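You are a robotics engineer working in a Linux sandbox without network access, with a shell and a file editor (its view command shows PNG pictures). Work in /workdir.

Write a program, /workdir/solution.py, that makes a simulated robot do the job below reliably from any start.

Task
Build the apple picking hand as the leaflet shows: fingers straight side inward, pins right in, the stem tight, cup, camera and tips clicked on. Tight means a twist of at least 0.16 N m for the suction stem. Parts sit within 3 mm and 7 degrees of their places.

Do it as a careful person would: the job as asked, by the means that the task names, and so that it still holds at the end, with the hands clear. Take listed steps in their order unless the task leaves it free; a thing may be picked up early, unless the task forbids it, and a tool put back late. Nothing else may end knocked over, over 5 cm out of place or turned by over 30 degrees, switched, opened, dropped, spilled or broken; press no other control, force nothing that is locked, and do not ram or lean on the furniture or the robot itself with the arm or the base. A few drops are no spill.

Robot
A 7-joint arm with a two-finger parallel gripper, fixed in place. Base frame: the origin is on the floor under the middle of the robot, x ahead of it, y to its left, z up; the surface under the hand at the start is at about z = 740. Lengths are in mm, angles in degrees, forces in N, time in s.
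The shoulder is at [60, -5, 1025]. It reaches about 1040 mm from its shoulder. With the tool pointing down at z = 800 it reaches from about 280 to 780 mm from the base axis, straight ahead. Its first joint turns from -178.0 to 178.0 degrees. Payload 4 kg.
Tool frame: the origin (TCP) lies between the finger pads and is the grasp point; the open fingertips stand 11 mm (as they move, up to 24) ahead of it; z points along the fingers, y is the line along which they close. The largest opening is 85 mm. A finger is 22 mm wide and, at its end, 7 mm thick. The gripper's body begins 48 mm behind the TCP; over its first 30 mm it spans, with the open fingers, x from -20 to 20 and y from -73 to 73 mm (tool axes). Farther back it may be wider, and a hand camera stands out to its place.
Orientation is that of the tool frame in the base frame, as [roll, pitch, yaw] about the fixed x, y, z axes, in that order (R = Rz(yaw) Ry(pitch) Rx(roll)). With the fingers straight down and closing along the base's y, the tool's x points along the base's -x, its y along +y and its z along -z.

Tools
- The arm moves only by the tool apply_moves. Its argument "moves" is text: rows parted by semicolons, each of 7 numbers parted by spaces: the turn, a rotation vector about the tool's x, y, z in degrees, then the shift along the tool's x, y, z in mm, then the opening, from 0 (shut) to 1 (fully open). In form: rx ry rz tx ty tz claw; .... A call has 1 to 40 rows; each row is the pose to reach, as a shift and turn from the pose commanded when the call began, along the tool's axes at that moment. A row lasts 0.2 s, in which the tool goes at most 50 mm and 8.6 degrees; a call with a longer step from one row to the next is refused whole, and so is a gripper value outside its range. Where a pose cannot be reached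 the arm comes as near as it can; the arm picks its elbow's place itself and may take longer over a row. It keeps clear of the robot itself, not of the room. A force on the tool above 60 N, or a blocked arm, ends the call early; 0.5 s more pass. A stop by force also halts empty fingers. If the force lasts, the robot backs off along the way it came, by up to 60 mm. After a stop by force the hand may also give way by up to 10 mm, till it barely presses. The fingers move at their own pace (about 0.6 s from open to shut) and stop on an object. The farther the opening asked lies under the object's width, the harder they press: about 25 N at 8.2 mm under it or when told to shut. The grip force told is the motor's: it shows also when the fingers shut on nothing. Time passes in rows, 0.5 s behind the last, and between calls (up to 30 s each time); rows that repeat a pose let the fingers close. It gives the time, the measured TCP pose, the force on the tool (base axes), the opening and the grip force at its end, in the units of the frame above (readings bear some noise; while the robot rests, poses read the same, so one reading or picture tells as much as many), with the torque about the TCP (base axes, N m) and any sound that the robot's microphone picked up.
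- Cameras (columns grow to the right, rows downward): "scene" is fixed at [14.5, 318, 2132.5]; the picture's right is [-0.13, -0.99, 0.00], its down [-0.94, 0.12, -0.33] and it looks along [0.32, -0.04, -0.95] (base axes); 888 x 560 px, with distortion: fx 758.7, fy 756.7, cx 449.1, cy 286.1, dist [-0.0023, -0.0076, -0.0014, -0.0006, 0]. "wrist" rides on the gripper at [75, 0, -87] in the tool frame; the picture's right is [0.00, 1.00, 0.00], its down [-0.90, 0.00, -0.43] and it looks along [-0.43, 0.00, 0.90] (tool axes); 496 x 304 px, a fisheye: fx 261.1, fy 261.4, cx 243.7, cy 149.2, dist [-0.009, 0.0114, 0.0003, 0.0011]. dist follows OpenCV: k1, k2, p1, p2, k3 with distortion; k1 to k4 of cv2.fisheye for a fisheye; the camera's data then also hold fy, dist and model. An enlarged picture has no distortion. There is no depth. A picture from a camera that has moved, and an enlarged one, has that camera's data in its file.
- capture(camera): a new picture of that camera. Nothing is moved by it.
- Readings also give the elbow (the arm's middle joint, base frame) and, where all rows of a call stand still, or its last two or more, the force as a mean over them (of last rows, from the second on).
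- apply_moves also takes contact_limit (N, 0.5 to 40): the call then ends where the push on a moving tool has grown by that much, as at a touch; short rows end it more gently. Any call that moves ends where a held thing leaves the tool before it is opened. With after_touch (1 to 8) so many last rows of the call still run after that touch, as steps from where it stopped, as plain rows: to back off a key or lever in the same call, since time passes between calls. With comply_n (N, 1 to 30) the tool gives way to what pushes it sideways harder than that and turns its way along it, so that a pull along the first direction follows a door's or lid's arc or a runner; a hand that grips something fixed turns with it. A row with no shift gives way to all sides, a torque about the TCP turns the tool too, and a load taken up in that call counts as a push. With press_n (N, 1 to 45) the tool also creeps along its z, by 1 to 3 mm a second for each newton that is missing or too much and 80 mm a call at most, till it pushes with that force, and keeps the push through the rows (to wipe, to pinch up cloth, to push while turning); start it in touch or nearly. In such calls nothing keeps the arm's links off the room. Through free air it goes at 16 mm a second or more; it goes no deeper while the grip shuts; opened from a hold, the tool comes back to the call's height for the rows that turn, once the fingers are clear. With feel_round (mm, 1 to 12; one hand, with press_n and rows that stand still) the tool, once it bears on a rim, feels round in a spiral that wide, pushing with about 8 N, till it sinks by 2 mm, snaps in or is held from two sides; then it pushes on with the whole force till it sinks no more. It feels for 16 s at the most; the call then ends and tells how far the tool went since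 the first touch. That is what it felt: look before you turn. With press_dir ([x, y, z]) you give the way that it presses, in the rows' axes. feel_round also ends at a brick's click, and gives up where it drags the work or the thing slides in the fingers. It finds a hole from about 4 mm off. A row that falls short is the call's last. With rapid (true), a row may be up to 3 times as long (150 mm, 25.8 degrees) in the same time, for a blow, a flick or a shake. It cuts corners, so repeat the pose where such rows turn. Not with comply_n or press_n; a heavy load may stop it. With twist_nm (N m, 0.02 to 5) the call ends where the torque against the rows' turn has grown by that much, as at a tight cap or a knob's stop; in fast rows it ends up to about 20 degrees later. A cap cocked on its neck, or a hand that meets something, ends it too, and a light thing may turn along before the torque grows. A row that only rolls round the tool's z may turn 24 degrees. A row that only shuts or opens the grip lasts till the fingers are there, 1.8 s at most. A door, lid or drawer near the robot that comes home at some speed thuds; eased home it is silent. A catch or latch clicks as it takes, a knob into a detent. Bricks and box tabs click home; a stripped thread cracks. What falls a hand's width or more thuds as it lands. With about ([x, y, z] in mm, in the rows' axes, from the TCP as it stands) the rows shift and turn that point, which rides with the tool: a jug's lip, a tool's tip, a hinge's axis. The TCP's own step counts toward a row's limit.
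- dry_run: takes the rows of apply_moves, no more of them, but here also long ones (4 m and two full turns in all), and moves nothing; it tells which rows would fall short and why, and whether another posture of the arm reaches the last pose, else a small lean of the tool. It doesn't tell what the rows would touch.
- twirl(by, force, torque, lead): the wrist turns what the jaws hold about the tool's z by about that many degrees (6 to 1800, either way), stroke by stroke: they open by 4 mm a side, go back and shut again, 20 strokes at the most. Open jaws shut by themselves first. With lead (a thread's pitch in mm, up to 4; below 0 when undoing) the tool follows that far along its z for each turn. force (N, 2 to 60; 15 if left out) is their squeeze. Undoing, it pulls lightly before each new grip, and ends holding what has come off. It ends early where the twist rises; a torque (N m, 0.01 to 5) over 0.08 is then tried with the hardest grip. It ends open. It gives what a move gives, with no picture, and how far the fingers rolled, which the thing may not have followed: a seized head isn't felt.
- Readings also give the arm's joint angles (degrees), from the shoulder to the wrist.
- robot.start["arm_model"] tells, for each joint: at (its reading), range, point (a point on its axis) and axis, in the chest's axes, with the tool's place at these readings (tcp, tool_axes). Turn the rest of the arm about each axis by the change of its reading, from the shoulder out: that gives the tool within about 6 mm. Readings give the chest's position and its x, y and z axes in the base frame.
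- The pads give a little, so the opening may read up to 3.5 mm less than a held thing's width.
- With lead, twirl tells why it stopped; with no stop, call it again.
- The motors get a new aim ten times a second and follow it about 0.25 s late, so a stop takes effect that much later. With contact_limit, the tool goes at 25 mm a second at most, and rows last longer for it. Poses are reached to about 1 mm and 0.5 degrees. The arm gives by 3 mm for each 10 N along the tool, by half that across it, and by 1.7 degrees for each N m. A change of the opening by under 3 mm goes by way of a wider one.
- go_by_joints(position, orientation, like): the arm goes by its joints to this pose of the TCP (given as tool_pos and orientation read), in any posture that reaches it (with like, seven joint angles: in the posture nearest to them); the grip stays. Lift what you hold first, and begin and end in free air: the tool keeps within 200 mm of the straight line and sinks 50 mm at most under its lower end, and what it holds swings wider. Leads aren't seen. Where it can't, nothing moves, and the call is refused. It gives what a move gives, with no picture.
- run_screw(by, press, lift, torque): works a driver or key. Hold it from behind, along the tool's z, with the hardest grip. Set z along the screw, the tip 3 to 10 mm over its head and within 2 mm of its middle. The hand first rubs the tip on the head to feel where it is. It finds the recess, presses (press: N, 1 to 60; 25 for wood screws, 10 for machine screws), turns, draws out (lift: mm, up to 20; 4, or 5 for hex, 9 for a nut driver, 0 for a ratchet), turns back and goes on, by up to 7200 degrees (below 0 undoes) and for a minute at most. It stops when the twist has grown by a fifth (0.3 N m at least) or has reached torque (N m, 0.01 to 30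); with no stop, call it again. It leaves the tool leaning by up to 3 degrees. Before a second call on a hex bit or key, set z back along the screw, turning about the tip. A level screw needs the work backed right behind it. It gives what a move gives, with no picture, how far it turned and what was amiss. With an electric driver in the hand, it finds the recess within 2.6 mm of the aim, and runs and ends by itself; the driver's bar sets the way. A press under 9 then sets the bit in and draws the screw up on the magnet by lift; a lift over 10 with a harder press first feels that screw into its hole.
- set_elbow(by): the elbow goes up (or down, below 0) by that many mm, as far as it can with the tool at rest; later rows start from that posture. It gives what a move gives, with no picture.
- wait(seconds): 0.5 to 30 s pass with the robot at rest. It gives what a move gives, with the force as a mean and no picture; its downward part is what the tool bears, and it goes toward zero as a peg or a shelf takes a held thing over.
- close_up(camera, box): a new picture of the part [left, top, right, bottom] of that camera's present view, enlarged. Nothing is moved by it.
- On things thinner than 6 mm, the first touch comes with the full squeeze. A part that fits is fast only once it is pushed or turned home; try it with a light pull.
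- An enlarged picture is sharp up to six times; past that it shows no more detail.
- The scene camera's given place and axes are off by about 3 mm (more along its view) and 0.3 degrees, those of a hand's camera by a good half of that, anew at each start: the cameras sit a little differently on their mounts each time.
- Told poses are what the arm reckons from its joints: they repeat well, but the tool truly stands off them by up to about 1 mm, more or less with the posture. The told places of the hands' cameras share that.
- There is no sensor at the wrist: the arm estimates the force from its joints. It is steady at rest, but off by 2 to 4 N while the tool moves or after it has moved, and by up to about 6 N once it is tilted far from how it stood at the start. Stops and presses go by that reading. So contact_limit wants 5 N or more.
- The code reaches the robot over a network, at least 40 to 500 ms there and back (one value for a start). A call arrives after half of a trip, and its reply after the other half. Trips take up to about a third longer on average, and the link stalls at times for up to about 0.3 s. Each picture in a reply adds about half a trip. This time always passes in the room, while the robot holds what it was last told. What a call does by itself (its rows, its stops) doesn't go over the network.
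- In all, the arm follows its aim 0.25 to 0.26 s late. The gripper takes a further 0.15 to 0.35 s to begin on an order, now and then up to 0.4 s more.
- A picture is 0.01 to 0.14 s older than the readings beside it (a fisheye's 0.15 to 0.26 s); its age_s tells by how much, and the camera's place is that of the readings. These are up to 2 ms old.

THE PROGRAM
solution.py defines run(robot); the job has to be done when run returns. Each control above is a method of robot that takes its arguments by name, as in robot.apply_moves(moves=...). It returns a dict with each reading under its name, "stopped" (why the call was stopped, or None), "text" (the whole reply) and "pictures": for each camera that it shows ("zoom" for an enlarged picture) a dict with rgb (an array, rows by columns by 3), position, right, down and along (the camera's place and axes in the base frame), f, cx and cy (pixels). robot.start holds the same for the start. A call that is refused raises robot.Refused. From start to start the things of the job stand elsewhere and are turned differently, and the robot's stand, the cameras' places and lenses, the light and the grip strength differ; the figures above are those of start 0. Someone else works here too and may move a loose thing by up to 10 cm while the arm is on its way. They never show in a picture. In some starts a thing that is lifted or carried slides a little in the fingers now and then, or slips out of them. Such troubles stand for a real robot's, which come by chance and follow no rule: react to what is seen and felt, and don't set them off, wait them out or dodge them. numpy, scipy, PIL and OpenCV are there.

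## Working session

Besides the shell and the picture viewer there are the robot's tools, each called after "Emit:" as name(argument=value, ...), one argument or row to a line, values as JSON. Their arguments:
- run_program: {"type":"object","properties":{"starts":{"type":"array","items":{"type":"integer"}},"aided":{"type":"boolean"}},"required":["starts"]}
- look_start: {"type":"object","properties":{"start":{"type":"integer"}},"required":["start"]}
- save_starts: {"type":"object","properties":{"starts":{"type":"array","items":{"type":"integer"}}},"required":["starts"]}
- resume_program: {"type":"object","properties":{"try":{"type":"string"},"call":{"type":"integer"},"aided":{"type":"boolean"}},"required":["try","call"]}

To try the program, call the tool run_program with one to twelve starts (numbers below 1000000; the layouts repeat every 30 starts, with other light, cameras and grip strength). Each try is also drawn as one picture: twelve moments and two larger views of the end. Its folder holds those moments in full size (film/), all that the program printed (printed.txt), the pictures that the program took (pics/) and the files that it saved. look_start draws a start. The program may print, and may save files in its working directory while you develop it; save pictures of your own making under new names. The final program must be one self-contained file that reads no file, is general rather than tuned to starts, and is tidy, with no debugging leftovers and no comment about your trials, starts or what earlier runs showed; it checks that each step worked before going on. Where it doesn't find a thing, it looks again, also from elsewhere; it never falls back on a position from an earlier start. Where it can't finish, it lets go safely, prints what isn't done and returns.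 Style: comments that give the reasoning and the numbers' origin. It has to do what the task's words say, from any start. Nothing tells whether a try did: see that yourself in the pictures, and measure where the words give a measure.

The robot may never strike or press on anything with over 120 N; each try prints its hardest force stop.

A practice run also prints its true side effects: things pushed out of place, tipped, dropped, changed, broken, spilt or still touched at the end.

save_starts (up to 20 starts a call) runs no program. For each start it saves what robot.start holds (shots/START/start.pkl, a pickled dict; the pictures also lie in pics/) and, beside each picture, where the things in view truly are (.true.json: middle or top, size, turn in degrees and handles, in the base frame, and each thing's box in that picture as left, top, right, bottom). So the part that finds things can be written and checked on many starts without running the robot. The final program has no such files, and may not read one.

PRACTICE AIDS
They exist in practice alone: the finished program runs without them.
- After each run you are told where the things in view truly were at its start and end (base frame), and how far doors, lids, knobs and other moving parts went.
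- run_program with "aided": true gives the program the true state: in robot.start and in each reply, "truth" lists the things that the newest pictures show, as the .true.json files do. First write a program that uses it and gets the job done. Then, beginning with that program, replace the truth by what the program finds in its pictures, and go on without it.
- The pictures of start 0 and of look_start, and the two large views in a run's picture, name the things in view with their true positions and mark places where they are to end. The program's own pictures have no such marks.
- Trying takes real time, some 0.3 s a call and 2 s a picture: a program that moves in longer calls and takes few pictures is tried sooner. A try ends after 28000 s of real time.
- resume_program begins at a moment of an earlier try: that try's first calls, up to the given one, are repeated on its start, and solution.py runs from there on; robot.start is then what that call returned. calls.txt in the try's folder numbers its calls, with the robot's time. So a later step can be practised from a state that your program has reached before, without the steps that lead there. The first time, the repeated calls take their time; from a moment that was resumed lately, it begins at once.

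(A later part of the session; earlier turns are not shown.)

```bash
cd /workdir/dev && cat src/20_models.py src/40_world.py
```

```text
# --------------------------------------------------------------------------------------
# The kit and the hand. Sizes were measured in enlarged pictures taken from several sides.
# A part's own frame has its origin at the end that goes in first and z pointing back out.
# --------------------------------------------------------------------------------------
TABLE_Z = 740.0                         # as told; the palm's measured height then corrects it
DISC_HEIGHT = 52.0                      # the palm's disc top, its origin, over the table
FINGER_BEARINGS = (60, 180, 300)        # of the finger sockets, counted from the camera's socket
SLOT_OFFSETS = (-50, 0, 50)             # of the three slots along either rack
ROUND = range(0, 360, 15)               # turns about z that leave a round part the same
LINK = 57.15                            # the gripper's finger link, on whose arc the pads move


class Kind:
    """What is known of a sort of thing.

    downs: the directions, in its own frame, that can point at the table; the handiest first.
    twins: turns about its z that leave it the same.
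    grips: (turn of the grip's frame, width between the pads, lowest z for the pads); the pads
        close along that frame's y. Under that z they would foul the seat.
    seats: its places in the palm's frame. depth: how far it goes in or on from the first touch.
    slots: for a rack, the poses of the parts that it holds, which are of the kind content.
    """

    def __init__(self, name, colour, shape, downs=(-Z,), twins=(0,), grips=(), seats=(), depth=0.0,
                 content=None, slots=()):
        self.name, self.colour, self.shape, self.grips = name, colour, shape, grips
        self.seats, self.depth, self.content, self.slots = seats, depth, content, slots
        self.round = twins is ROUND
        self.twins = np.array([turn(Z * angle) for angle in twins])
        tilts = [turn(turn_onto(np.array(down, float), -Z)) for down in downs]
        self.rests = [shift(-Z * place(tilt, shape.corners)[:, 2].min()) @ tilt for tilt in tilts]


@functools.lru_cache(maxsize=None)
def stocked(rack, numbers):
    """The shape of a rack with parts in the slots of these numbers, and those parts' coloured corners."""
    slots, part = [rack.slots[number] for number in numbers], rack.content.shape
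    return (Shape(rack.shape.solids + [place(slot, solid) for slot in slots for solid in part.solids], spacing=2),
            np.vstack([place(slot, part.painted_corners) for slot in slots]))


def bevelled_box(x, y, low, high, bevel):
    inner = (low + bevel, high - bevel)
    return np.vstack([box(x, y - bevel, inner), box(x - bevel, y, inner),
                      box(x - bevel, y - bevel, (low, high))])


def hole(centre, normal, radius):
    return place(shift(centre) @ turn(turn_onto(Z, normal)), ring(radius, 0, 24)), normal


def palm_shape():
    sockets = [turn(Z * bearing) for bearing in FINGER_BEARINGS]
    disc, neck = lathe((60, -10), (60, 0), sides=72), lathe((10.5, 0), (10.5, 33))
    pin_holes = [hole(place(socket, (radius, 0, 10)), side * socket[:3, 0], 3)
                 for socket in sockets for radius, side in ((34.6, -1), (57.4, 1))]
    return Shape([disc, neck] + [place(socket, box((34.6, 57.4), 13.4, (0, 25))) for socket in sockets],
                 trim=[box((36.6, 53.4), 10.4, (0, 12)), box(54.5, 54.5, (-DISC_HEIGHT, -45))],
                 plain=[lathe((22, -45), (22, -10), sides=12)],
                 marks=[hole(33 * Z, Z, 7.6)] + pin_holes, spacing=2)


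def leaflet_shape():
    """A board 420 mm wide that leans back on a prop; the origin is under its lower edge."""
    board = [(152 * t + depth, side, 264 * t + 1)
             for t in np.linspace(0, 1, 9) for side in (-210, -70, 70, 210) for depth in (0, 3)]
    prop = [(x, side, z) for x, z in ((10, 0), (192, 0), (156, 255)) for side in (-200, 200)]
    return Shape([board], plain=[prop], spacing=5)


FILTER = Kind('air filter', 'pale', Shape([lathe((5, 0), (6, 1), (6, 25), (5, 26))]),
              downs=(-Z, X), twins=ROUND, grips=[(np.eye(4), 12, 17)], seats=[shift(19 * Z)], depth=14)
STEM = Kind('suction stem', 'green',
            Shape([lathe((16, 0), (16, 19.5), (13.9, 24.4)), lathe((4.45, 24.4), (4.45, 35), (3.5, 36))]),
            downs=(-Z, X), twins=ROUND, grips=[(np.eye(4), 31, 5)], seats=[shift(25 * Z)], depth=20)
CUP = Kind('suction cup', 'orange',
           Shape([lathe((12, 0), (12, 11)), lathe((12, 11), (17, 17), (13, 21)),
                  lathe((13, 21), (17, 25), (13, 29)), lathe((13, 29), (20, 38))]),
           downs=(-Z, (1, 0, -0.14), Z), twins=ROUND,
           grips=[(np.eye(4), 39, 24), (shift(38 * Z) @ turn(180 * Y), 35, 8)],
           seats=[shift(50 * Z)], depth=11)
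CAMERA = Kind('camera', 'dark',
              Shape([bevelled_box(13.7, 8, 10, 30, 1.6)], trim=[lathe((6, 30), (6, 35)), box(6, 4, (0, 10))]),
              downs=(-Z, Y, X, Z), twins=(0, 180),
              grips=[(turn(90 * Z), 28, 15), (np.eye(4), 16, 15), (shift(35 * Z) @ turn(180 * Y), 16, 10)],
              seats=[shift((45, 0, 2)) @ turn(90 * Z)], depth=10)
# A finger's straight side faces its -x, so these seats have it inward. Its second grip is across
# the straight and the sloped side, which meet at 10.7 degrees.
FINGER = Kind('finger', 'blue',
              Shape([np.vstack([box((-7, 20), 11, (26, 26)), box(7, 8, (95, 95))]), box(7, 9, (0, 26)),
                     lathe((4.5, 95), (4.5, 104.5), (3, 106))]),
              downs=(-X, (1, 0, 0.19), (0, 1, 0.043), (0, -1, 0.043)),
              grips=[(turn(angle * Z), 18.4, 68) for angle in (0, 180)]
              + [(shift(8.9 * X) @ turn(-5.35 * Y) @ turn(angle * Z), 19, 68) for angle in (90, 270)],
              seats=[turn(Z * bearing) @ shift(46 * X) for bearing in FINGER_BEARINGS], depth=25)
PIN = Kind('pin', 'red',
           Shape([lathe((6.5, 26), (6.5, 41), (5.1, 43))], trim=[lathe((0.7, 0), (2.5, 3), (2.5, 26))]),
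           downs=(X, Z), twins=ROUND, grips=[(np.eye(4), 13, 30), (shift(43 * Z) @ turn(180 * Y), 13, 5)],
           seats=[turn(Z * bearing) @ shift((31.4, 0, 10)) @ turn(90 * Y) for bearing in FINGER_BEARINGS],
           depth=26)
TIP = Kind('finger tip', 'yellow', Shape([lathe((9.5, 0), (9.5, 13.5), (8.95, 17.9), (6.5, 21.8), (3, 23.4))]),
           downs=(-Z, X), twins=ROUND, grips=[(np.eye(4), 19, 3)],
           seats=[seat @ shift(95 * Z) for seat in FINGER.seats], depth=11)
PARTS = (FILTER, STEM, CUP, CAMERA, FINGER, PIN, TIP)       # in the leaflet's order

PALM = Kind('palm', 'pale', palm_shape())
LEAFLET = Kind('leaflet', 'pale', leaflet_shape())
HOLDER = Kind('camera holder', None, Shape([box(25, 25, (0, 12)), box(10.4, 8.4, (12, 24))], spacing=2))
FINGER_RACK = Kind('finger rack', None,
                   Shape([box(80, 30, (0, 12))] + [box(10.8, 12.8, (12, 28)) + X * x for x in SLOT_OFFSETS],
                         spacing=2),
                   content=FINGER, depth=16,
                   slots=[shift((x, 0, 12)) @ turn(Z * angle) for angle in (0, 180) for x in SLOT_OFFSETS])
# The pins' heads hang down by 3 degrees in the play of their holes.
PIN_RACK = Kind('pin rack', None,
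                Shape([box(30, 75, (0, 12))] + [box((1, 23), 12, (12, 44.2)) + Y * y for y in SLOT_OFFSETS],
                      spacing=2),
                content=PIN, depth=26, slots=[shift((25, y, 35)) @ turn(-93 * Y) for y in SLOT_OFFSETS])


def fingertip(opening):
    """How far the fingertips stand ahead of the TCP."""
    return np.sqrt(LINK ** 2 - (opening / 2 - 5.5) ** 2) - 31.3


def link(a, b, radius, half_width):
    """A bar of the gripper between two joints, given by their (y, z) in the tool frame."""
    return np.array([(x, y + dy, z + dz) for y, z in (a, b) for dy, dz, _ in ring(radius, 0, 8)
                     for x in (-half_width, half_width)])


@functools.lru_cache(maxsize=200)
def jaws_shape(opening):
    inner, tip = opening / 2, fingertip(opening)
    corner = [(6 + 5 * np.cos(a), tip - 5 + 5 * np.sin(a)) for a in np.radians([0, 30, 60, 90])]
    pad = np.array([(side * x, y, z) for x, z in corner + [(11, tip - 37.5)]
                    for side in (-1, 1) for y in (inner, inner + 6.65)])
    knuckle, outer_joint = (inner + 7.5, tip - 46), (inner + 25.5, tip - 52)
    bones = [box(7.5, (inner + 6.5, inner + 13.5), (tip - 45, tip - 6)), link(knuckle, (13, -79), 7, 20),
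             link(knuckle, outer_joint, 7, 14), link(outer_joint, (58, -66 - opening / 4), 8, 14)]
    body = np.vstack([box(17, 20, (-50, -50)), box(20, 42, (-85, -85))])
    mirror = np.array([1, -1, 1])
    return Shape([pad, pad * mirror], plain=bones + [bone * mirror for bone in bones] + [body], spacing=1.5)


# What rides behind the jaws, drawn 4 mm too large: the wrist, its fittings and the camera.
WRIST = Shape([lathe((42, -85), (42, -140), sides=16), lathe((52, -140), (52, -365), sides=16),
               box((-58, -27), 20, (-127, -82)), box((60, 102), 16, (-123, -81)),
               box((30, 90), 16, (-142, -110)), box((28, 81), 49, (-172, -138))], spacing=6)


# --------------------------------------------------------------------------------------
# What stands where. Every picture checks all the things that it shows and adds new ones,
# so parts that were moved or dropped are found just as they were at first.
# --------------------------------------------------------------------------------------
class Thing(Body):
    """Something on the table. host is the rack or the palm that it sits in, seat its place on the palm."""

    def __init__(self, kind, pose, height, host=None):
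        super().__init__(kind.shape, pose)
        self.kind, self.host, self.seat = kind, host, None
        self.height = height        # of its origin over the table; one picture can't tell it well
        self.score, self.scale = 0.0, 0.0       # how well and at how many pixels per mm it was seen
        self.view = None                        # the view that last showed it

    @property
    def upright(self):
        return abs(self.pose[2, 2]) > 0.98


class World:
    def __init__(self):
        self.things, self.table = [], TABLE_Z
        self.vacated = []       # spots of the table where parts have stood
        self.anchor = None      # the palm's pose as it was first measured closely

    def one(self, kind):
        return next((thing for thing in self.things if thing.kind is kind), None)

    @property
    def palm(self):
        return self.one(PALM)

    def loose(self, kind):
        return [thing for thing in self.things if thing.kind is kind and thing.seat is None]

    def seated(self, seat):
        return next((thing for thing in self.things if thing.seat is seat), None)

    def besides(self, thing):
        return [other for other in self.things if other is not thing]

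    def refine(self, view, thing, others, reach=10, yaws=(0,)):
        """A copy of the thing, fitted to the picture within reach of where it is taken to be."""
        kind, scale = thing.kind, view.scale(thing.middle)
        pose = shift(Z * (self.table + thing.height - thing.pose[2, 3])) @ thing.pose
        others = others + [Body(kind.content.shape, pose @ slot) for slot in kind.slots]
        pose = view.sweep(kind.shape, [turn_about(thing.middle, Z * yaw) @ pose for yaw in yaws],
                          grid(reach, 1.5 / scale), others, kind.colour)
        tilt_play = 0.1 if thing.upright and thing.host is None else 1.5
        found = Thing(kind, pose, thing.height, thing.host)
        found.pose = view.fit(found, others, (3, 3, 0.3, tilt_play, tilt_play, 4))
        found.score, found.scale = view.match(found, others, kind.colour if kind in PARTS else None), scale
        found.view = view
        return found

    def track(self, view, thing):
        """Bring a thing's pose up to date. False if the view would show it but doesn't."""
        others = [other for other in self.besides(thing) if other.score >= SURE or other.kind not in PARTS]
        if view.edges(thing, others).share_seen < 0.5:
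            return True
        found = self.refine(view, thing, others, yaws=(0,) if thing.kind.round and thing.upright else (0, -3, 3))
        closer = found.scale > 0.6 * thing.scale
        if found.score < (SURE if thing.kind in PARTS and closer else LIKELY):
            return False
        if closer or (found.score >= SURE and apart(found.pose, thing.pose)[0] > 5):
            thing.pose, thing.score, thing.scale = found.pose, found.score, found.scale
        thing.view = view
        return True

    def anchor_palm(self, pose):
        """The palm is screwed down: where it seems to have shifted, the frame has, and all else with it."""
        offset = shift((pose - self.palm.pose)[:3, 3])
        for thing in self.things:
            thing.pose = offset @ thing.pose
        self.palm.pose = self.anchor = pose
        self.table = pose[2, 3] - DISC_HEIGHT

    def sight_palm(self, view):
        """Put the palm, with what is on it, where this view has it. False if the view doesn't show it well.

        The arm's error differs from posture to posture, so each step needs its own sighting.
        All of them set out from the anchor, lest their errors add up.
        """
        palm, others = Body(PALM.shape, self.anchor), self.besides(self.palm)
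        start = view.sweep(palm.shape, [palm.pose], grid(5, 1.5 / view.scale(palm.middle)), others)
        palm.pose = view.fit(palm, others, (3, 3, 0.15, 0.01, 0.01, 1), start=start)
        if view.edges(palm, others).share_seen < 0.15 or view.match(palm, others) < 0.45:
            return False
        change = palm.pose @ inverse(self.palm.pose)
        for thing in self.things:
            if thing.kind is PALM or thing.seat is not None:
                thing.pose = change @ thing.pose
        return True

    def find_fixture(self, view, kind, patches):
        """The palm by its disc, the holder by its socket, or a rack by the parts in it."""
        if kind.content:
            looks = [stocked(kind, numbers) for count in (3, 2, 1) for numbers in itertools.combinations(range(3), count)]
        else:
            looks = [(kind.shape, kind.shape.solids[kind is HOLDER])]
        height = DISC_HEIGHT * (kind is PALM)
        others = [thing for thing in self.things if thing.kind not in (kind, kind.content) and thing.score >= SURE]
        best = None
        for blob, (shape, corners) in itertools.product(patches, looks):
            upright = shift(Z * (self.table + height))
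            if max(view.lay_on(blob, corners, turn(Z * yaw) @ upright)[0] for yaw in range(0, 180, 20)) < 0.3:
                continue
            laid = [view.lay_on(blob, corners, turn(Z * yaw) @ upright) for yaw in range(0, 360, 3)]
            most = max(overlap for overlap, _ in laid)
            poses = [pose for overlap, pose in laid if overlap > 0.75 * most]
            scale = view.scale(poses[0][:3, 3])
            body = Body(shape, view.sweep(shape, poses, grid(9, 2 / scale), []))
            body.pose = view.fit(body, others, (3, 3, 0.3, 0.05, 0.05, 4))
            score = view.match(body, others)
            if score > (best.score if best else 0.5) and view.edges(body, others).share_seen > 0.6:
                best = Thing(kind, body.pose, height)
                best.score, best.scale = score, scale
                if score > 0.7:
                    break
        return best

    def find_palm(self, view):
        return self.find_fixture(view, PALM, blobs(view.masks['pale'] & ~view.cover(view.screens), bridge=3))

    def find_leaflet(self, view):
        """It stands behind the palm and faces the robot; its edges tell just where."""
        ground = shift(-DISC_HEIGHT * Z) @ self.palm.pose @ shift(170 * X)
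        step = 2.5 / view.scale(ground[:3, 3])
        offsets = grid(300, step)
        offsets = offsets[np.abs(offsets[:, 0]) < 90] @ ground[:3, :3].T
        pose = view.sweep(LEAFLET.shape, [ground @ turn(Z * yaw) for yaw in range(-16, 17, 2)],
                          offsets, [], LEAFLET.colour)
        return self.refine(view, Thing(LEAFLET, pose, 0.0), [], yaws=np.arange(-2, 2.1, 0.5))

    def find_part(self, view, kind, blob):
        """The likeliest way in which a part of this kind, in a rack or on the table, makes this blob."""
        corners = kind.shape.painted_corners
        others = [thing for thing in self.things if thing.score >= SURE or thing.kind not in PARTS]
        found = [self.refine(view, Thing(kind, rack.pose @ slot, slot[2, 3], rack), others, reach=4)
                 for rack in self.things if rack.kind.content is kind
                 for slot in rack.kind.slots if view.overlap(blob, place(rack.pose @ slot, corners)) > 0.12]
        found = [part for part in found
                 if not any(other.kind is kind and apart(other.pose, part.pose)[0] < 15 for other in others)]
        for rest in kind.rests:
            if max((part.score for part in found), default=0) > (0.7 if found and found[0].host else 0.85):
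                break
            alike = kind.round and abs(rest[2, 2]) > 0.98
            laid = [view.lay_on(blob, corners, shift(Z * self.table) @ turn(Z * yaw) @ rest)
                    for yaw in range(0, 360, 360 if alike else 6)]
            # A blob's shape leaves in doubt which end is which, so each quarter turn gets its chance.
            for quarter in range(0, len(laid), 15):
                overlap, pose = max(laid[quarter:quarter + 15], key=lambda pair: pair[0])
                if overlap > 0.3:
                    found.append(self.refine(view, Thing(kind, pose, rest[2, 3]), others, reach=6,
                                             yaws=(0,) if alike else (0, -4, 4, -10, 10)))
        found = [part for part in found
                 if part.host is not None or not any(part.touches(other, -2) for other in others)]
        # Where the picture is too coarse to tell, a part most likely stands as it was put out.
        return max(found, key=lambda part: part.score + 0.12 * (part.pose[2, 2] > 0.98) / part.scale, default=None)

    def update(self, view):
        """Check the known things against the view, then account for the colours that are left over."""
        doubtful = [thing for thing in self.things if thing.kind in PARTS and thing.seat is None
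                    and thing.score < SURE and view.frames(view.project(thing.middle))]
        self.things = [thing for thing in self.things if thing not in doubtful]
        gone = [thing for thing in self.things
                if thing.kind not in (PALM, LEAFLET) and thing.seat is None and not self.track(view, thing)]
        self.things = [thing for thing in self.things if thing not in gone or thing.kind not in PARTS]

        screened = view.cover([*view.screens, self.one(LEAFLET)], grow=5)
        ground = view.masks['brown'] | screened | view.cover(self.things)

        def on_table(blob):
            """Within the arm's reach and with table all round, unlike a leaf on the floor."""
            middle = centroid(blob)
            around = middle + ring(np.linalg.norm(blob - middle, axis=1).max() + 5, 0)[:, :2]
            distance = np.linalg.norm((view.cast(middle, self.table) - SHOULDER)[:2])
            return 200 < distance < 980 and view.read(ground, around).mean() > 0.7

        def unexplained(colour, wanted, bridge=5):
            # Any thing has pale, grey or dark spots, but only its like shares a part's hue.
            known = [thing for thing in self.things if not (thing in gone and thing.kind is wanted)
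                     and (colour in ('pale', 'grey', 'dark') or thing.kind is wanted)]
            return list(filter(on_table, blobs(view.masks[colour] & ~screened & ~view.cover(known), bridge)))

        for kind in (FINGER_RACK, PIN_RACK, FINGER, PIN, CUP, STEM, TIP, HOLDER, CAMERA, FILTER):
            if kind in PARTS:
                # Parts that overlap in the picture make one blob, which gives them up one by one.
                for _ in kind.seats:
                    count = len(self.things)
                    for blob in unexplained(kind.colour, kind)[:6]:
                        part = self.find_part(view, kind, blob)
                        if part is not None and part.score > LIKELY:
                            self.things.append(part)
                    if len(self.things) == count:
                        break
            elif self.one(kind) in (None, *gone):
                if kind.content:
                    patches = unexplained(kind.content.colour, kind, int(50 * view.scale(view.cast(view.centre, self.table))))
                else:
                    patches = unexplained('grey', kind)
                found = self.find_fixture(view, kind, patches)
                if found is not None:
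                    # Whatever was taken to be in the old one, or where the new one stands, is found anew.
                    self.things = [thing for thing in self.things if kind not in (thing.kind, thing.host and thing.host.kind)
                                   and not (thing.kind in PARTS and thing.touches(found, -2))] + [found]
```

Emit:
run_program(
  starts=[1,2,4,7,9,10,11,12,13,14],
)

```text
start 1: the program ran to its end; ended at 715 s after 326 calls; force stops 0; side effects: none; picture: runs/015_start1/film.png
truly, at the start (base frame, mm): picker finger middle [745.0, 477.0, 805.0], turned -121.0 degrees; locking pin middle [708.0, 101.0, 774.0], turned -90.0 degrees; picker finger middle [720.0, 434.0, 805.0], turned -121.0 degrees; locking pin middle [708.0, 51.0, 774.0], turned -90.0 degrees; picker finger middle [694.0, 391.0, 805.0], turned -121.0 degrees; locking pin middle [708.0, 1.0, 774.0], turned -90.0 degrees; air filter middle [588.0, -69.0, 753.0], turned 170.0 degrees; finger tip middle [561.0, 213.0, 752.0], turned 62.0 degrees; finger tip middle [436.0, 259.0, 752.0], turned 105.0 degrees; finger tip middle [588.0, 458.0, 752.0], turned -95.0 degrees; suction stem middle [479.0, 128.0, 758.0], turned -105.0 degrees; suction cup middle [558.0, 65.0, 759.0], turned -101.0 degrees; camera module middle [767.0, 106.0, 757.0], turned -29.0 degrees
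truly, at the end (base frame, mm): picker finger middle [597.0, 210.0, 845.0], turned -180.0 degrees; locking pin middle [676.0, 257.0, 802.0], turned 151.0 degrees; picker finger middle [676.0, 165.0, 845.0], turned -60.0 degrees; picker finger middle [676.0, 256.0, 845.0], turned 60.0 degrees; locking pin middle [597.0, 211.0, 802.0], turned -90.0 degrees; finger tip middle [673.0, 250.0, 899.0], turned 62.0 degrees; finger tip middle [673.0, 171.0, 899.0], turned 105.0 degrees; finger tip middle [604.0, 210.0, 899.0], turned -125.0 degrees; suction stem middle [650.0, 210.0, 835.0], turned -94.0 degrees; suction cup middle [650.0, 210.0, 861.0], turned -101.0 degrees; camera module middle [695.0, 211.0, 811.0], turned -90.0 degrees; pin holder middle [703.0, 52.0, 762.0], turned -90.0 degrees; leaflet middle [914.0, 211.0, 873.0], turned -91.0 degrees; finger holder middle [723.0, 440.0, 754.0], turned -121.0 degrees; camera holder middle [650.0, -120.0, 752.0], turned -90.0 degrees
[324] The hand is built.
[326] calls 326 sim 715.4 real 525

start 2: the program ran to its end; ended at 746 s after 329 calls; force stops 0; side effects: none; picture: runs/015_start2/film.png
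truly, at the start (base frame, mm): picker finger middle [602.0, 525.0, 805.0], turned -91.0 degrees; locking pin middle [635.0, 120.0, 774.0], turned -95.0 degrees; picker finger middle [601.0, 475.0, 805.0], turned -91.0 degrees; locking pin middle [631.0, 70.0, 774.0], turned -95.0 degrees; picker finger middle [600.0, 425.0, 805.0], turned -91.0 degrees; locking pin middle [628.0, 20.0, 774.0], turned -95.0 degrees; air filter middle [662.0, 267.0, 753.0], turned 174.0 degrees; finger tip middle [482.0, 255.0, 752.0], turned 5.0 degrees; finger tip middle [424.0, 339.0, 752.0], turned 79.0 degrees; finger tip middle [541.0, 563.0, 752.0], turned -104.0 degrees; suction stem middle [525.0, 131.0, 758.0], turned 95.0 degrees; suction cup middle [376.0, -8.0, 759.0], turned 108.0 degrees; camera module middle [462.0, 75.0, 757.0], turned -109.0 degrees; camera holder middle [600.0, -120.0, 752.0], turned -90.0 degrees; pin holder middle [627.0, 71.0, 762.0], turned -95.0 degrees
truly, at the end (base frame, mm): picker finger middle [626.0, 255.0, 845.0], turned 60.0 degrees; locking pin middle [627.0, 257.0, 802.0], turned 148.0 degrees; picker finger middle [547.0, 210.0, 845.0], turned -180.0 degrees; locking pin middle [547.0, 210.0, 802.0], turned -90.0 degrees; picker finger middle [626.0, 165.0, 845.0], turned -60.0 degrees; locking pin middle [626.0, 164.0, 802.0], turned 29.0 degrees; finger tip middle [623.0, 250.0, 899.0], turned 5.0 degrees; finger tip middle [623.0, 170.0, 899.0], turned 79.0 degrees; finger tip middle [554.0, 210.0, 899.0], turned -103.0 degrees; suction stem middle [600.0, 210.0, 835.0], turned 99.0 degrees; suction cup middle [600.0, 210.0, 861.0], turned 108.0 degrees; camera module middle [645.0, 210.0, 811.0], turned -90.0 degrees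; pin holder middle [627.0, 71.0, 762.0], turned -95.0 degrees; leaflet middle [828.0, 317.0, 873.0], turned -87.0 degrees; finger holder middle [600.0, 481.0, 754.0], turned -89.0 degrees; camera holder middle [600.0, -120.0, 752.0], turned -90.0 degrees
[327] The hand is built.
[329] calls 329 sim 745.7 real 566

start 4: the program ran to its end; ended at 790 s after 325 calls; force stops 0; side effects: none; picture: runs/015_start4/film.png
truly, at the start (base frame, mm): picker finger middle [699.0, 395.0, 805.0], turned -86.0 degrees; locking pin middle [724.0, 68.0, 774.0], turned -117.0 degrees; picker finger middle [702.0, 345.0, 805.0], turned -86.0 degrees; locking pin middle [702.0, 23.0, 774.0], turned -117.0 degrees; picker finger middle [706.0, 296.0, 805.0], turned -86.0 degrees; locking pin middle [679.0, -21.0, 774.0], turned -117.0 degrees; air filter middle [578.0, 137.0, 753.0], turned -164.0 degrees; finger tip middle [613.0, 290.0, 752.0], turned -177.0 degrees; finger tip middle [586.0, 338.0, 752.0], turned -164.0 degrees; finger tip middle [550.0, 517.0, 752.0], turned 90.0 degrees; suction stem middle [506.0, 185.0, 758.0], turned 79.0 degrees; suction cup middle [464.0, 6.0, 759.0], turned 85.0 degrees; camera module middle [754.0, -137.0, 757.0], turned -14.0 degrees
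truly, at the end (base frame, mm): picker finger middle [597.0, 210.0, 845.0], turned 180.0 degrees; locking pin middle [677.0, 257.0, 802.0], turned 151.0 degrees; picker finger middle [676.0, 165.0, 845.0], turned -60.0 degrees; locking pin middle [676.0, 164.0, 802.0], turned 30.0 degrees; picker finger middle [676.0, 256.0, 845.0], turned 60.0 degrees; locking pin middle [597.0, 211.0, 802.0], turned -90.0 degrees; finger tip middle [604.0, 210.0, 899.0], turned -178.0 degrees; finger tip middle [673.0, 171.0, 899.0], turned -164.0 degrees; finger tip middle [673.0, 250.0, 899.0], turned 60.0 degrees; suction stem middle [650.0, 210.0, 835.0], turned 85.0 degrees; suction cup middle [650.0, 210.0, 861.0], turned 85.0 degrees; camera module middle [695.0, 211.0, 811.0], turned 90.0 degrees; finger holder middle [702.0, 352.0, 754.0], turned -86.0 degrees; leaflet middle [881.0, 171.0, 873.0], turned -92.0 degrees; pin holder middle [697.0, 25.0, 762.0], turned -117.0 degrees
[323] The hand is built.
[325] calls 325 sim 789.7 real 566

start 7: the program ran to its end; ended at 759 s after 310 calls; force stops 0; side effects: none; picture: runs/015_start7/film.png
truly, at the start (base frame, mm): picker finger middle [716.0, 243.0, 805.0], turned -65.0 degrees; locking pin middle [695.0, -101.0, 774.0], turned -84.0 degrees; picker finger middle [738.0, 198.0, 805.0], turned -65.0 degrees; locking pin middle [701.0, -151.0, 774.0], turned -84.0 degrees; picker finger middle [759.0, 153.0, 805.0], turned -65.0 degrees; locking pin middle [706.0, -201.0, 774.0], turned -84.0 degrees; air filter middle [661.0, -18.0, 753.0], turned -83.0 degrees; finger tip middle [570.0, 223.0, 752.0], turned 123.0 degrees; finger tip middle [508.0, 119.0, 752.0], turned -90.0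 degrees; finger tip middle [573.0, 150.0, 752.0], turned -47.0 degrees; suction stem middle [738.0, 28.0, 758.0], turned -90.0 degrees; suction cup middle [615.0, -120.0, 759.0], turned -80.0 degrees; camera module middle [549.0, -34.0, 757.0], turned 43.0 degrees
truly, at the end (base frame, mm): picker finger middle [676.0, 15.0, 845.0], turned -60.0 degrees; locking pin middle [597.0, 60.0, 802.0], turned -90.0 degrees; picker finger middle [597.0, 60.0, 845.0], turned -180.0 degrees; locking pin middle [676.0, 14.0, 802.0], turned 29.0 degrees; picker finger middle [676.0, 106.0, 845.0], turned 60.0 degrees; locking pin middle [677.0, 107.0, 802.0], turned 151.0 degrees; finger tip middle [673.0, 20.0, 899.0], turned 124.0 degrees; finger tip middle [604.0, 60.0, 899.0], turned -86.0 degrees; finger tip middle [673.0, 100.0, 899.0], turned -46.0 degrees; suction stem middle [650.0, 60.0, 835.0], turned -82.0 degrees; suction cup middle [650.0, 60.0, 861.0], turned -80.0 degrees; camera module middle [695.0, 60.0, 811.0], turned 90.0 degrees; leaflet middle [924.0, 55.0, 873.0], turned -93.0 degrees; pin holder middle [696.0, -152.0, 762.0], turned -84.0 degrees; finger holder middle [736.0, 204.0, 754.0], turned -65.0 degrees; camera holder middle [650.0, -270.0, 752.0], turned -90.0 degrees
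[246] Trying again, since the finger tip is no longer where it was.
[308] The hand is built.
[310] calls 310 sim 759.2 real 539

start 9: the program ran to its end; ended at 698 s after 293 calls; force stops 0; side effects: none; picture: runs/015_start9/film.png
truly, at the start (base frame, mm): picker finger middle [706.0, 474.0, 805.0], turned -97.0 degrees; locking pin middle [695.0, 101.0, 774.0], turned -93.0 degrees; picker finger middle [700.0, 424.0, 805.0], turned -97.0 degrees; locking pin middle [692.0, 51.0, 774.0], turned -93.0 degrees; picker finger middle [694.0, 375.0, 805.0], turned -97.0 degrees; locking pin middle [689.0, 1.0, 774.0], turned -93.0 degrees; air filter middle [514.0, 315.0, 753.0], turned 143.0 degrees; finger tip middle [618.0, 104.0, 752.0], turned -12.0 degrees; finger tip middle [665.0, 291.0, 752.0], turned 175.0 degrees; finger tip middle [626.0, 335.0, 752.0], turned -76.0 degrees; suction stem middle [532.0, 138.0, 758.0], turned 160.0 degrees; suction cup middle [561.0, 43.0, 759.0], turned -79.0 degrees; camera module middle [774.0, 55.0, 757.0], turned -144.0 degrees
truly, at the end (base frame, mm): picker finger middle [598.0, 211.0, 845.0], turned 180.0 degrees; locking pin middle [677.0, 164.0, 802.0], turned 29.0 degrees; picker finger middle [676.0, 165.0, 845.0], turned -60.0 degrees; locking pin middle [656.0, 54.0, 754.0], turned -90.0 degrees; picker finger middle [676.0, 256.0, 845.0], turned 60.0 degrees; locking pin middle [597.0, 210.0, 802.0], turned -89.0 degrees; finger tip middle [618.0, 104.0, 752.0], turned -12.0 degrees; finger tip middle [665.0, 291.0, 752.0], turned 175.0 degrees; finger tip middle [626.0, 335.0, 752.0], turned -76.0 degrees; suction stem middle [650.0, 210.0, 835.0], turned 161.0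 degrees; suction cup middle [650.0, 210.0, 861.0], turned -79.0 degrees; camera module middle [695.0, 211.0, 811.0], turned -90.0 degrees
[225] Trying again, since the jaws did not close on the pin.
[292] Gave up, since no pin was found. Not done: pin, finger tip
[293] calls 293 sim 697.5 real 522

start 10: the program ran to its end; ended at 940 s after 402 calls; force stops 0; side effects: none; picture: runs/015_start10/film.png
truly, at the start (base frame, mm): picker finger middle [706.0, 194.0, 805.0], turned -95.0 degrees; locking pin middle [712.0, -196.0, 774.0], turned -83.0 degrees; picker finger middle [702.0, 144.0, 805.0], turned -95.0 degrees; locking pin middle [719.0, -245.0, 774.0], turned -83.0 degrees; picker finger middle [698.0, 94.0, 805.0], turned -95.0 degrees; locking pin middle [725.0, -295.0, 774.0], turned -83.0 degrees; air filter middle [655.0, 28.0, 753.0], turned -26.0 degrees; finger tip middle [617.0, 39.0, 752.0], turned 50.0 degrees; finger tip middle [552.0, -17.0, 752.0], turned 110.0 degrees; finger tip middle [596.0, 114.0, 752.0], turned -80.0 degrees; suction stem middle [512.0, -129.0, 758.0], turned 44.0 degrees; suction cup middle [585.0, -338.0, 759.0], turned -62.0 degrees; camera module middle [491.0, -340.0, 757.0], turned 70.0 degrees; pin holder middle [714.0, -246.0, 762.0], turned -83.0 degrees; camera holder middle [600.0, -420.0, 752.0], turned -90.0 degrees
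truly, at the end (base frame, mm): picker finger middle [626.0, -44.0, 845.0], turned 60.0 degrees; locking pin middle [547.0, -89.0, 802.0], turned -91.0 degrees; picker finger middle [626.0, -135.0, 845.0], turned -60.0 degrees; locking pin middle [626.0, -43.0, 802.0], turned 150.0 degrees; picker finger middle [548.0, -90.0, 845.0], turned -180.0 degrees; finger tip middle [623.0, -129.0, 899.0], turned 26.0 degrees; finger tip middle [623.0, -50.0, 899.0], turned 110.0 degrees; finger tip middle [554.0, -90.0, 899.0], turned -92.0 degrees; suction stem middle [600.0, -90.0, 835.0], turned 51.0 degrees; suction cup middle [600.0, -90.0, 861.0], turned -62.0 degrees; camera module middle [645.0, -90.0, 811.0], turned 90.0 degrees; pin holder middle [712.0, -246.0, 762.0], turned -83.0 degrees; leaflet middle [911.0, -116.0, 873.0], turned -92.0 degrees; finger holder middle [702.0, 151.0, 754.0], turned -95.0 degrees; camera holder middle [600.0, -420.0, 752.0], turned -90.0 degrees
[133] Trying again, since the arm was stopped: stopped in row 20: the held thing left the tool; the commanded pose is now the measured one.
[134] Trying again, since the finger slipped out of the fingers.
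[192] Trying again, since the arm was stopped: stopped in row 20: the held thing left the tool; the commanded pose is now the measured one.
[193] Trying again, since the finger slipped out of the fingers.
[206] Trying again, since the arm was stopped: stopped in row 1: the held thing left the tool; the commanded pose is now the measured one.
[207] Trying again, since the finger slipped out of the fingers.
[400] The hand is built.
[402] calls 402 sim 939.9 real 696

start 11: the program ran to its end; ended at 683 s after 322 calls; force stops 0; side effects: none; picture: runs/015_start11/film.png
truly, at the start (base frame, mm): picker finger middle [626.0, 495.0, 805.0], turned -76.0 degrees; locking pin middle [644.0, 60.0, 774.0], turned -92.0 degrees; picker finger middle [638.0, 447.0, 805.0], turned -76.0 degrees; locking pin middle [642.0, 10.0, 774.0], turned -92.0 degrees; picker finger middle [651.0, 398.0, 805.0], turned -76.0 degrees; locking pin middle [640.0, -40.0, 774.0], turned -92.0 degrees; air filter middle [650.0, 123.0, 753.0], turned 68.0 degrees; finger tip middle [556.0, 133.0, 752.0], turned -77.0 degrees; finger tip middle [633.0, 325.0, 752.0], turned -3.0 degrees; finger tip middle [407.0, 341.0, 752.0], turned -124.0 degrees; suction stem middle [464.0, 109.0, 758.0], turned 176.0 degrees; suction cup middle [529.0, -49.0, 759.0], turned -86.0 degrees; camera module middle [486.0, 54.0, 757.0], turned 1.0 degrees; pin holder middle [637.0, 11.0, 762.0], turned -92.0 degrees; camera holder middle [600.0, -120.0, 752.0], turned -90.0 degrees; leaflet middle [814.0, 182.0, 873.0], turned -85.0 degrees
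truly, at the end (base frame, mm): picker finger middle [548.0, 210.0, 845.0], turned -180.0 degrees; locking pin middle [627.0, 257.0, 802.0], turned 151.0 degrees; picker finger middle [627.0, 256.0, 845.0], turned 60.0 degrees; locking pin middle [627.0, 164.0, 802.0], turned 31.0 degrees; picker finger middle [626.0, 165.0, 845.0], turned -60.0 degrees; locking pin middle [547.0, 210.0, 802.0], turned -90.0 degrees; finger tip middle [623.0, 250.0, 899.0], turned -62.0 degrees; finger tip middle [554.0, 210.0, 899.0], turned -3.0 degrees; finger tip middle [623.0, 171.0, 899.0], turned -124.0 degrees; suction stem middle [600.0, 210.0, 835.0], turned 177.0 degrees; suction cup middle [600.0, 210.0, 861.0], turned -86.0 degrees; camera module middle [645.0, 210.0, 811.0], turned 90.0 degrees; leaflet middle [814.0, 182.0, 873.0], turned -85.0 degrees; pin holder middle [637.0, 11.0, 762.0], turned -92.0 degrees; finger holder middle [637.0, 453.0, 754.0], turned -76.0 degrees; camera holder middle [600.0, -120.0, 752.0], turned -90.0 degrees
[320] The hand is built.
[322] calls 322 sim 683.3 real 500

start 12: the program ran to its end; ended at 748 s after 348 calls; force stops 0; side effects: none; picture: runs/015_start12/film.png
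truly, at the start (base frame, mm): picker finger middle [715.0, 375.0, 805.0], turned -88.0 degrees; locking pin middle [655.0, -15.0, 774.0], turned -91.0 degrees; picker finger middle [717.0, 325.0, 805.0], turned -88.0 degrees; locking pin middle [654.0, -65.0, 774.0], turned -91.0 degrees; picker finger middle [719.0, 275.0, 805.0], turned -88.0 degrees; locking pin middle [653.0, -115.0, 774.0], turned -91.0 degrees; air filter middle [576.0, 200.0, 753.0], turned 108.0 degrees; finger tip middle [504.0, 136.0, 752.0], turned 164.0 degrees; finger tip middle [617.0, 305.0, 752.0], turned -175.0 degrees; finger tip middle [508.0, 300.0, 752.0], turned -105.0 degrees; suction stem middle [538.0, -8.0, 758.0], turned -28.0 degrees; suction cup middle [399.0, -104.0, 759.0], turned 54.0 degrees; camera module middle [644.0, -212.0, 748.0], turned -62.0 degrees; pin holder middle [649.0, -65.0, 762.0], turned -91.0 degrees
truly, at the end (base frame, mm): picker finger middle [598.0, 110.0, 845.0], turned -180.0 degrees; locking pin middle [597.0, 111.0, 802.0], turned -90.0 degrees; picker finger middle [676.0, 65.0, 845.0], turned -60.0 degrees; locking pin middle [676.0, 64.0, 802.0], turned 29.0 degrees; picker finger middle [676.0, 156.0, 845.0], turned 60.0 degrees; locking pin middle [676.0, 157.0, 802.0], turned 151.0 degrees; finger tip middle [604.0, 110.0, 899.0], turned 165.0 degrees; finger tip middle [673.0, 150.0, 899.0], turned -174.0 degrees; finger tip middle [673.0, 70.0, 899.0], turned -105.0 degrees; suction stem middle [650.0, 110.0, 835.0], turned -17.0 degrees; suction cup middle [650.0, 110.0, 861.0], turned 54.0 degrees; camera module middle [695.0, 111.0, 811.0], turned -90.0 degrees; leaflet middle [888.0, 179.0, 873.0], turned -91.0 degrees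; finger holder middle [717.0, 332.0, 754.0], turned -88.0 degrees; pin holder middle [649.0, -65.0, 762.0], turned -91.0 degrees; camera holder middle [719.0, -195.0, 752.0], turned -101.0 degrees
[304] Trying again, since the finger tip is no longer where it was.
[346] The hand is built.
[348] calls 348 sim 748.0 real 558

start 13: the program ran to its end; ended at 745 s after 339 calls; force stops 0; side effects: none; picture: runs/015_start13/film.png
truly, at the start (base frame, mm): picker finger middle [661.0, 373.0, 805.0], turned -60.0 degrees; locking pin middle [698.0, 66.0, 774.0], turned -87.0 degrees; picker finger middle [685.0, 330.0, 805.0], turned -60.0 degrees; locking pin middle [701.0, 16.0, 774.0], turned -87.0 degrees; picker finger middle [710.0, 286.0, 805.0], turned -60.0 degrees; locking pin middle [704.0, -34.0, 774.0], turned -87.0 degrees; air filter middle [638.0, 87.0, 753.0], turned 72.0 degrees; finger tip middle [565.0, 216.0, 752.0], turned 99.0 degrees; finger tip middle [458.0, 179.0, 752.0], turned 77.0 degrees; finger tip middle [457.0, 248.0, 752.0], turned -13.0 degrees; suction stem middle [448.0, 48.0, 758.0], turned 56.0 degrees; suction cup middle [547.0, 27.0, 759.0], turned -96.0 degrees; camera module middle [613.0, -217.0, 757.0], turned 149.0 degrees; pin holder middle [696.0, 16.0, 762.0], turned -87.0 degrees; camera holder middle [650.0, -170.0, 752.0], turned -90.0 degrees
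truly, at the end (base frame, mm): picker finger middle [676.0, 115.0, 845.0], turned -60.0 degrees; locking pin middle [597.0, 160.0, 802.0], turned -90.0 degrees; picker finger middle [676.0, 206.0, 845.0], turned 60.0 degrees; locking pin middle [677.0, 114.0, 802.0], turned 30.0 degrees; picker finger middle [598.0, 161.0, 845.0], turned -180.0 degrees; locking pin middle [676.0, 207.0, 802.0], turned 152.0 degrees; finger tip middle [673.0, 200.0, 899.0], turned 98.0 degrees; finger tip middle [604.0, 161.0, 899.0], turned 77.0 degrees; finger tip middle [672.0, 121.0, 899.0], turned -13.0 degrees; suction stem middle [650.0, 160.0, 835.0], turned 66.0 degrees; suction cup middle [650.0, 160.0, 861.0], turned -96.0 degrees; camera module middle [695.0, 161.0, 811.0], turned -90.0 degrees; leaflet middle [898.0, 253.0, 873.0], turned -86.0 degrees; finger holder middle [682.0, 335.0, 754.0], turned -60.0 degrees; pin holder middle [696.0, 16.0, 762.0], turned -87.0 degrees
[337] The hand is built.
[339] calls 339 sim 744.6 real 556

start 14: the program ran to its end; ended at 705 s after 321 calls; force stops 0; side effects: none; picture: runs/015_start14/film.png
truly, at the start (base frame, mm): picker finger middle [697.0, 412.0, 805.0], turned -99.0 degrees; locking pin middle [595.0, 4.0, 774.0], turned -68.0 degrees; picker finger middle [689.0, 363.0, 805.0], turned -99.0 degrees; locking pin middle [613.0, -42.0, 774.0], turned -68.0 degrees; picker finger middle [681.0, 314.0, 805.0], turned -99.0 degrees; locking pin middle [632.0, -88.0, 774.0], turned -68.0 degrees; air filter middle [692.0, 36.0, 753.0], turned 173.0 degrees; finger tip middle [425.0, 219.0, 752.0], turned -6.0 degrees; finger tip middle [441.0, 271.0, 752.0], turned 7.0 degrees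; finger tip middle [415.0, 322.0, 752.0], turned 63.0 degrees; suction stem middle [481.0, -24.0, 758.0], turned 29.0 degrees; suction cup middle [483.0, -116.0, 759.0], turned 130.0 degrees; camera module middle [705.0, -33.0, 757.0], turned 106.0 degrees; camera holder middle [600.0, -220.0, 752.0], turned -90.0 degrees; pin holder middle [609.0, -44.0, 762.0], turned -68.0 degrees
truly, at the end (base frame, mm): picker finger middle [626.0, 156.0, 845.0], turned 60.0 degrees; locking pin middle [627.0, 64.0, 802.0], turned 30.0 degrees; picker finger middle [548.0, 111.0, 845.0], turned -180.0 degrees; picker finger middle [626.0, 65.0, 845.0], turned -60.0 degrees; locking pin middle [627.0, 156.0, 802.0], turned 150.0 degrees; finger tip middle [554.0, 110.0, 899.0], turned -5.0 degrees; finger tip middle [623.0, 70.0, 899.0], turned 7.0 degrees; finger tip middle [623.0, 150.0, 899.0], turned 63.0 degrees; suction stem middle [600.0, 110.0, 835.0], turned 50.0 degrees; suction cup middle [600.0, 110.0, 861.0], turned 130.0 degrees; camera module middle [645.0, 111.0, 811.0], turned 90.0 degrees; pin holder middle [608.0, -44.0, 762.0], turned -68.0 degrees; leaflet middle [914.0, 130.0, 873.0], turned -90.0 degrees; finger holder middle [686.0, 368.0, 754.0], turned -95.0 degrees
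[319] The hand is built.
[321] calls 321 sim 704.8 real 529
```

```bash
cd /workdir/dev && cat lg.sh; ./lg.sh 015_start9 205 232 | cut -c1-260
```

```text
#!/bin/bash
# lg.sh RUN FROM TO : log lines between calls ; lg.sh RUN : summary
d=$(ls -d /workdir/runs/*$1 | tail -1)
if [ -z "$2" ]; then awk '/^  /{n=$1} /^(HELD|DRAW|INSERT|INSPECT|SAY|PALM False)/{print n, $0}' $d/log.txt | tr -s ' ' | cut -c1-150
else awk -v a=$2 -v b=$3 '/^  /{n=$1} n>=a&&n<=b' $d/log.txt | tr -s ' ' | sed "s/'//g; s/apply {moves: /mv{/; s/contact_limit/cl/; s/stopped in row \([0-9]*\): the force on the tool changed.*/CONTACT \1/; s/close_up {camera: \([a-z]*\), box: \[\([0-9]*\).*/pic \1 \2/; s/,//g" | cut -c1-${W:-190}; fi
 205 mv{5 cl: 9.0} t 500.4 [539.1 210.2 819.3] F [-1.7 1.0 -0.4] w 12.8 q [ 42 37 20 109 -8 18 -21] 
 206 mv{13 cl: 7.0} t 503.7 [568.1 210.3 818.9] F [-1.8 1.5 -2.0] w 12.8 q [ 39 39 18 104 -8 21 -20] 
 207 mv{8 press_n: 14.0} t 506.0 [568.2 210.5 818.5] F [-14.0 0.0 2.7] w 12.8 q [ 40 39 19 103 -8 23 -20] 
 208 mv{2} t 507.1 [568.2 210.5 818.5] F [-8.5 0.9 -1.8] w 12.8 q [ 40 39 19 103 -8 23 -20] 
INSERT pin -0.49 []
 209 mv{2} t 509.1 [568.1 210.6 818.6] F [-1.2 0.9 -1.5] w 28.8 q [ 40 39 19 103 -8 23 -20] 
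 210 mv{6} t 511.0 [555.5 209.9 867.6] F [-1.3 1.0 -2.1] w 28.8 q [ 42 33 21 104 -6 28 -22] 
 211 pic wrist 144
PALM True [649.91 210.23 791.66 -0. -0. 0.08] seen 0.18 match 0.79
INSPECT pin [0.32 0.22] match 0.97
 212 mv{13} t 515.0 [693.1 52.1 909.6] F [-1.2 -0.1 -0.9] w 28.8 q [ 12 52 20 52 -16 79 -14] 
 213 mv{2} t 516.5 [693.1 52.1 909.9] F [-0.9 -0.2 -1.0] w 59.6 q [ 12 52 20 52 -16 79 -14] 
 214 pic wrist 104
UPDATE rack:0.87 pin:0.78 pin:0.82 tip:1.00 | n 18
PLAN pin [713.47 50.84 774.72 -1.63 -93.91 -1.47] tilt 13 roll -6 cost 2.3 0.4 open 29 hold [ 47.44 0. 24.98 -0. -100. -0. ] to palm
 215 mv{2} t 519.6 [693.2 52.1 909.9] F [-1.1 -0.2 -0.8] w 28.8 q [ 12 52 20 52 -16 79 -14] 
 216 mv{7} t 521.8 [649.5 53.2 836.7] F [-0.6 1.2 -0.5] w 28.8 q [ 16 42 17 89 -15 37 4] 
 217 pic wrist 104
UPDATE rack:0.73 pin:0.84 pin:0.83 | n 18
PLAN pin [713.5 49.26 774.6 -3.56 -93.69 -3.28] tilt 13 roll -9 cost 2.3 0.3 open 29 hold [ 47.44 0. 24.98 -0. -100. -0. ] to palm
 218 mv{2} t 524.1 [649.9 54.5 836.4] F [-0.5 0.9 -0.6] w 28.8 q [ 17 42 18 89 -16 37 2] 
 219 mv{12 cl: 9.0} t 527.3 [662.1 53.3 787.0] F [-1.7 -0.2 -0.2] w 28.8 q [ 16 48 16 88 -17 33 3] 
 220 mv{2} t 528.8 [662.1 53.3 787.2] F [-1.7 0.1 0.1] w 12.8 q [ 16 48 16 88 -17 33 3] 
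 221 mv{16} t 532.7 [623.3 56.0 789.0] F [-0.4 1.0 -0.7] w 12.1 q [ 16 45 15 92 -16 34 3] 
 222 pic wrist 104
DRAW [ 0.36 -0.43 0.08] 0.46
 223 mv{2} t 537.2 [623.3 55.8 788.9] F [-0.8 0.8 -0.7] w 0.0 q [ 16 45 15 92 -16 34 3] 
 224 mv{2} t 538.9 [623.3 55.8 788.9] F [-0.9 0.8 -0.8] w 28.8 q [ 16 45 15 92 -16 34 3] 
 225 mv{8} t 541.2 [650.1 53.8 836.6] F [-0.5 0.3 -1.3] w 28.8 q [ 17 42 17 89 -15 37 1] 
SAY Trying again since the jaws did not close on the pin.
 226 mv{7} t 543.4 [691.9 50.5 909.8] F [-0.4 -0.4 -1.7] w 28.8 q [ 11 51 17 52 -14 78 -2] 
 227 mv{2} t 544.9 [691.8 50.6 909.8] F [-0.2 -0.6 -1.7] w 60.1 q [ 11 51 17 52 -14 78 -2] 
 228 pic wrist 104
UPDATE rack:0.91 pin:0.84 tip:0.97 lder:0.81 pin:0.66L | n 18
PLAN pin [716.75 98.73 774.71 -3.94 -93.25 -3.71] tilt 23 roll -14 cost 1.6 0.8 open 21 hold [ 41.94 0. 37.13 -0. -110. -0. ] to palm
 229 mv{2} t 549.2 [691.8 50.6 909.8] F [-0.4 -0.5 -1.4] w 20.9 q [ 11 51 17 52 -14 78 -2] 
 230 mv{8} t 551.6 [644.5 104.6 838.9] F [-0.8 0.9 -1.0] w 20.9 q [ 27 40 20 99 -15 21 -6] 
 231 pic wrist 104
UPDATE rack:0.67 pin:0.87 tip:1.00 pin:0.71L | n 18
PLAN pin [716.29 99.41 774.59 -3.25 -93.14 -3.04] tilt 23 roll -13 cost 1.6 0.6 open 29 hold [ 41.94 0. 37.13 -0. -110. -0. ] to palm
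 232 mv{2} t 555.6 [644.6 104.5 838.7] F [-0.9 1.3 -1.0] w 28.8 q [ 27 40 20 99 -15 21 -5] 
```

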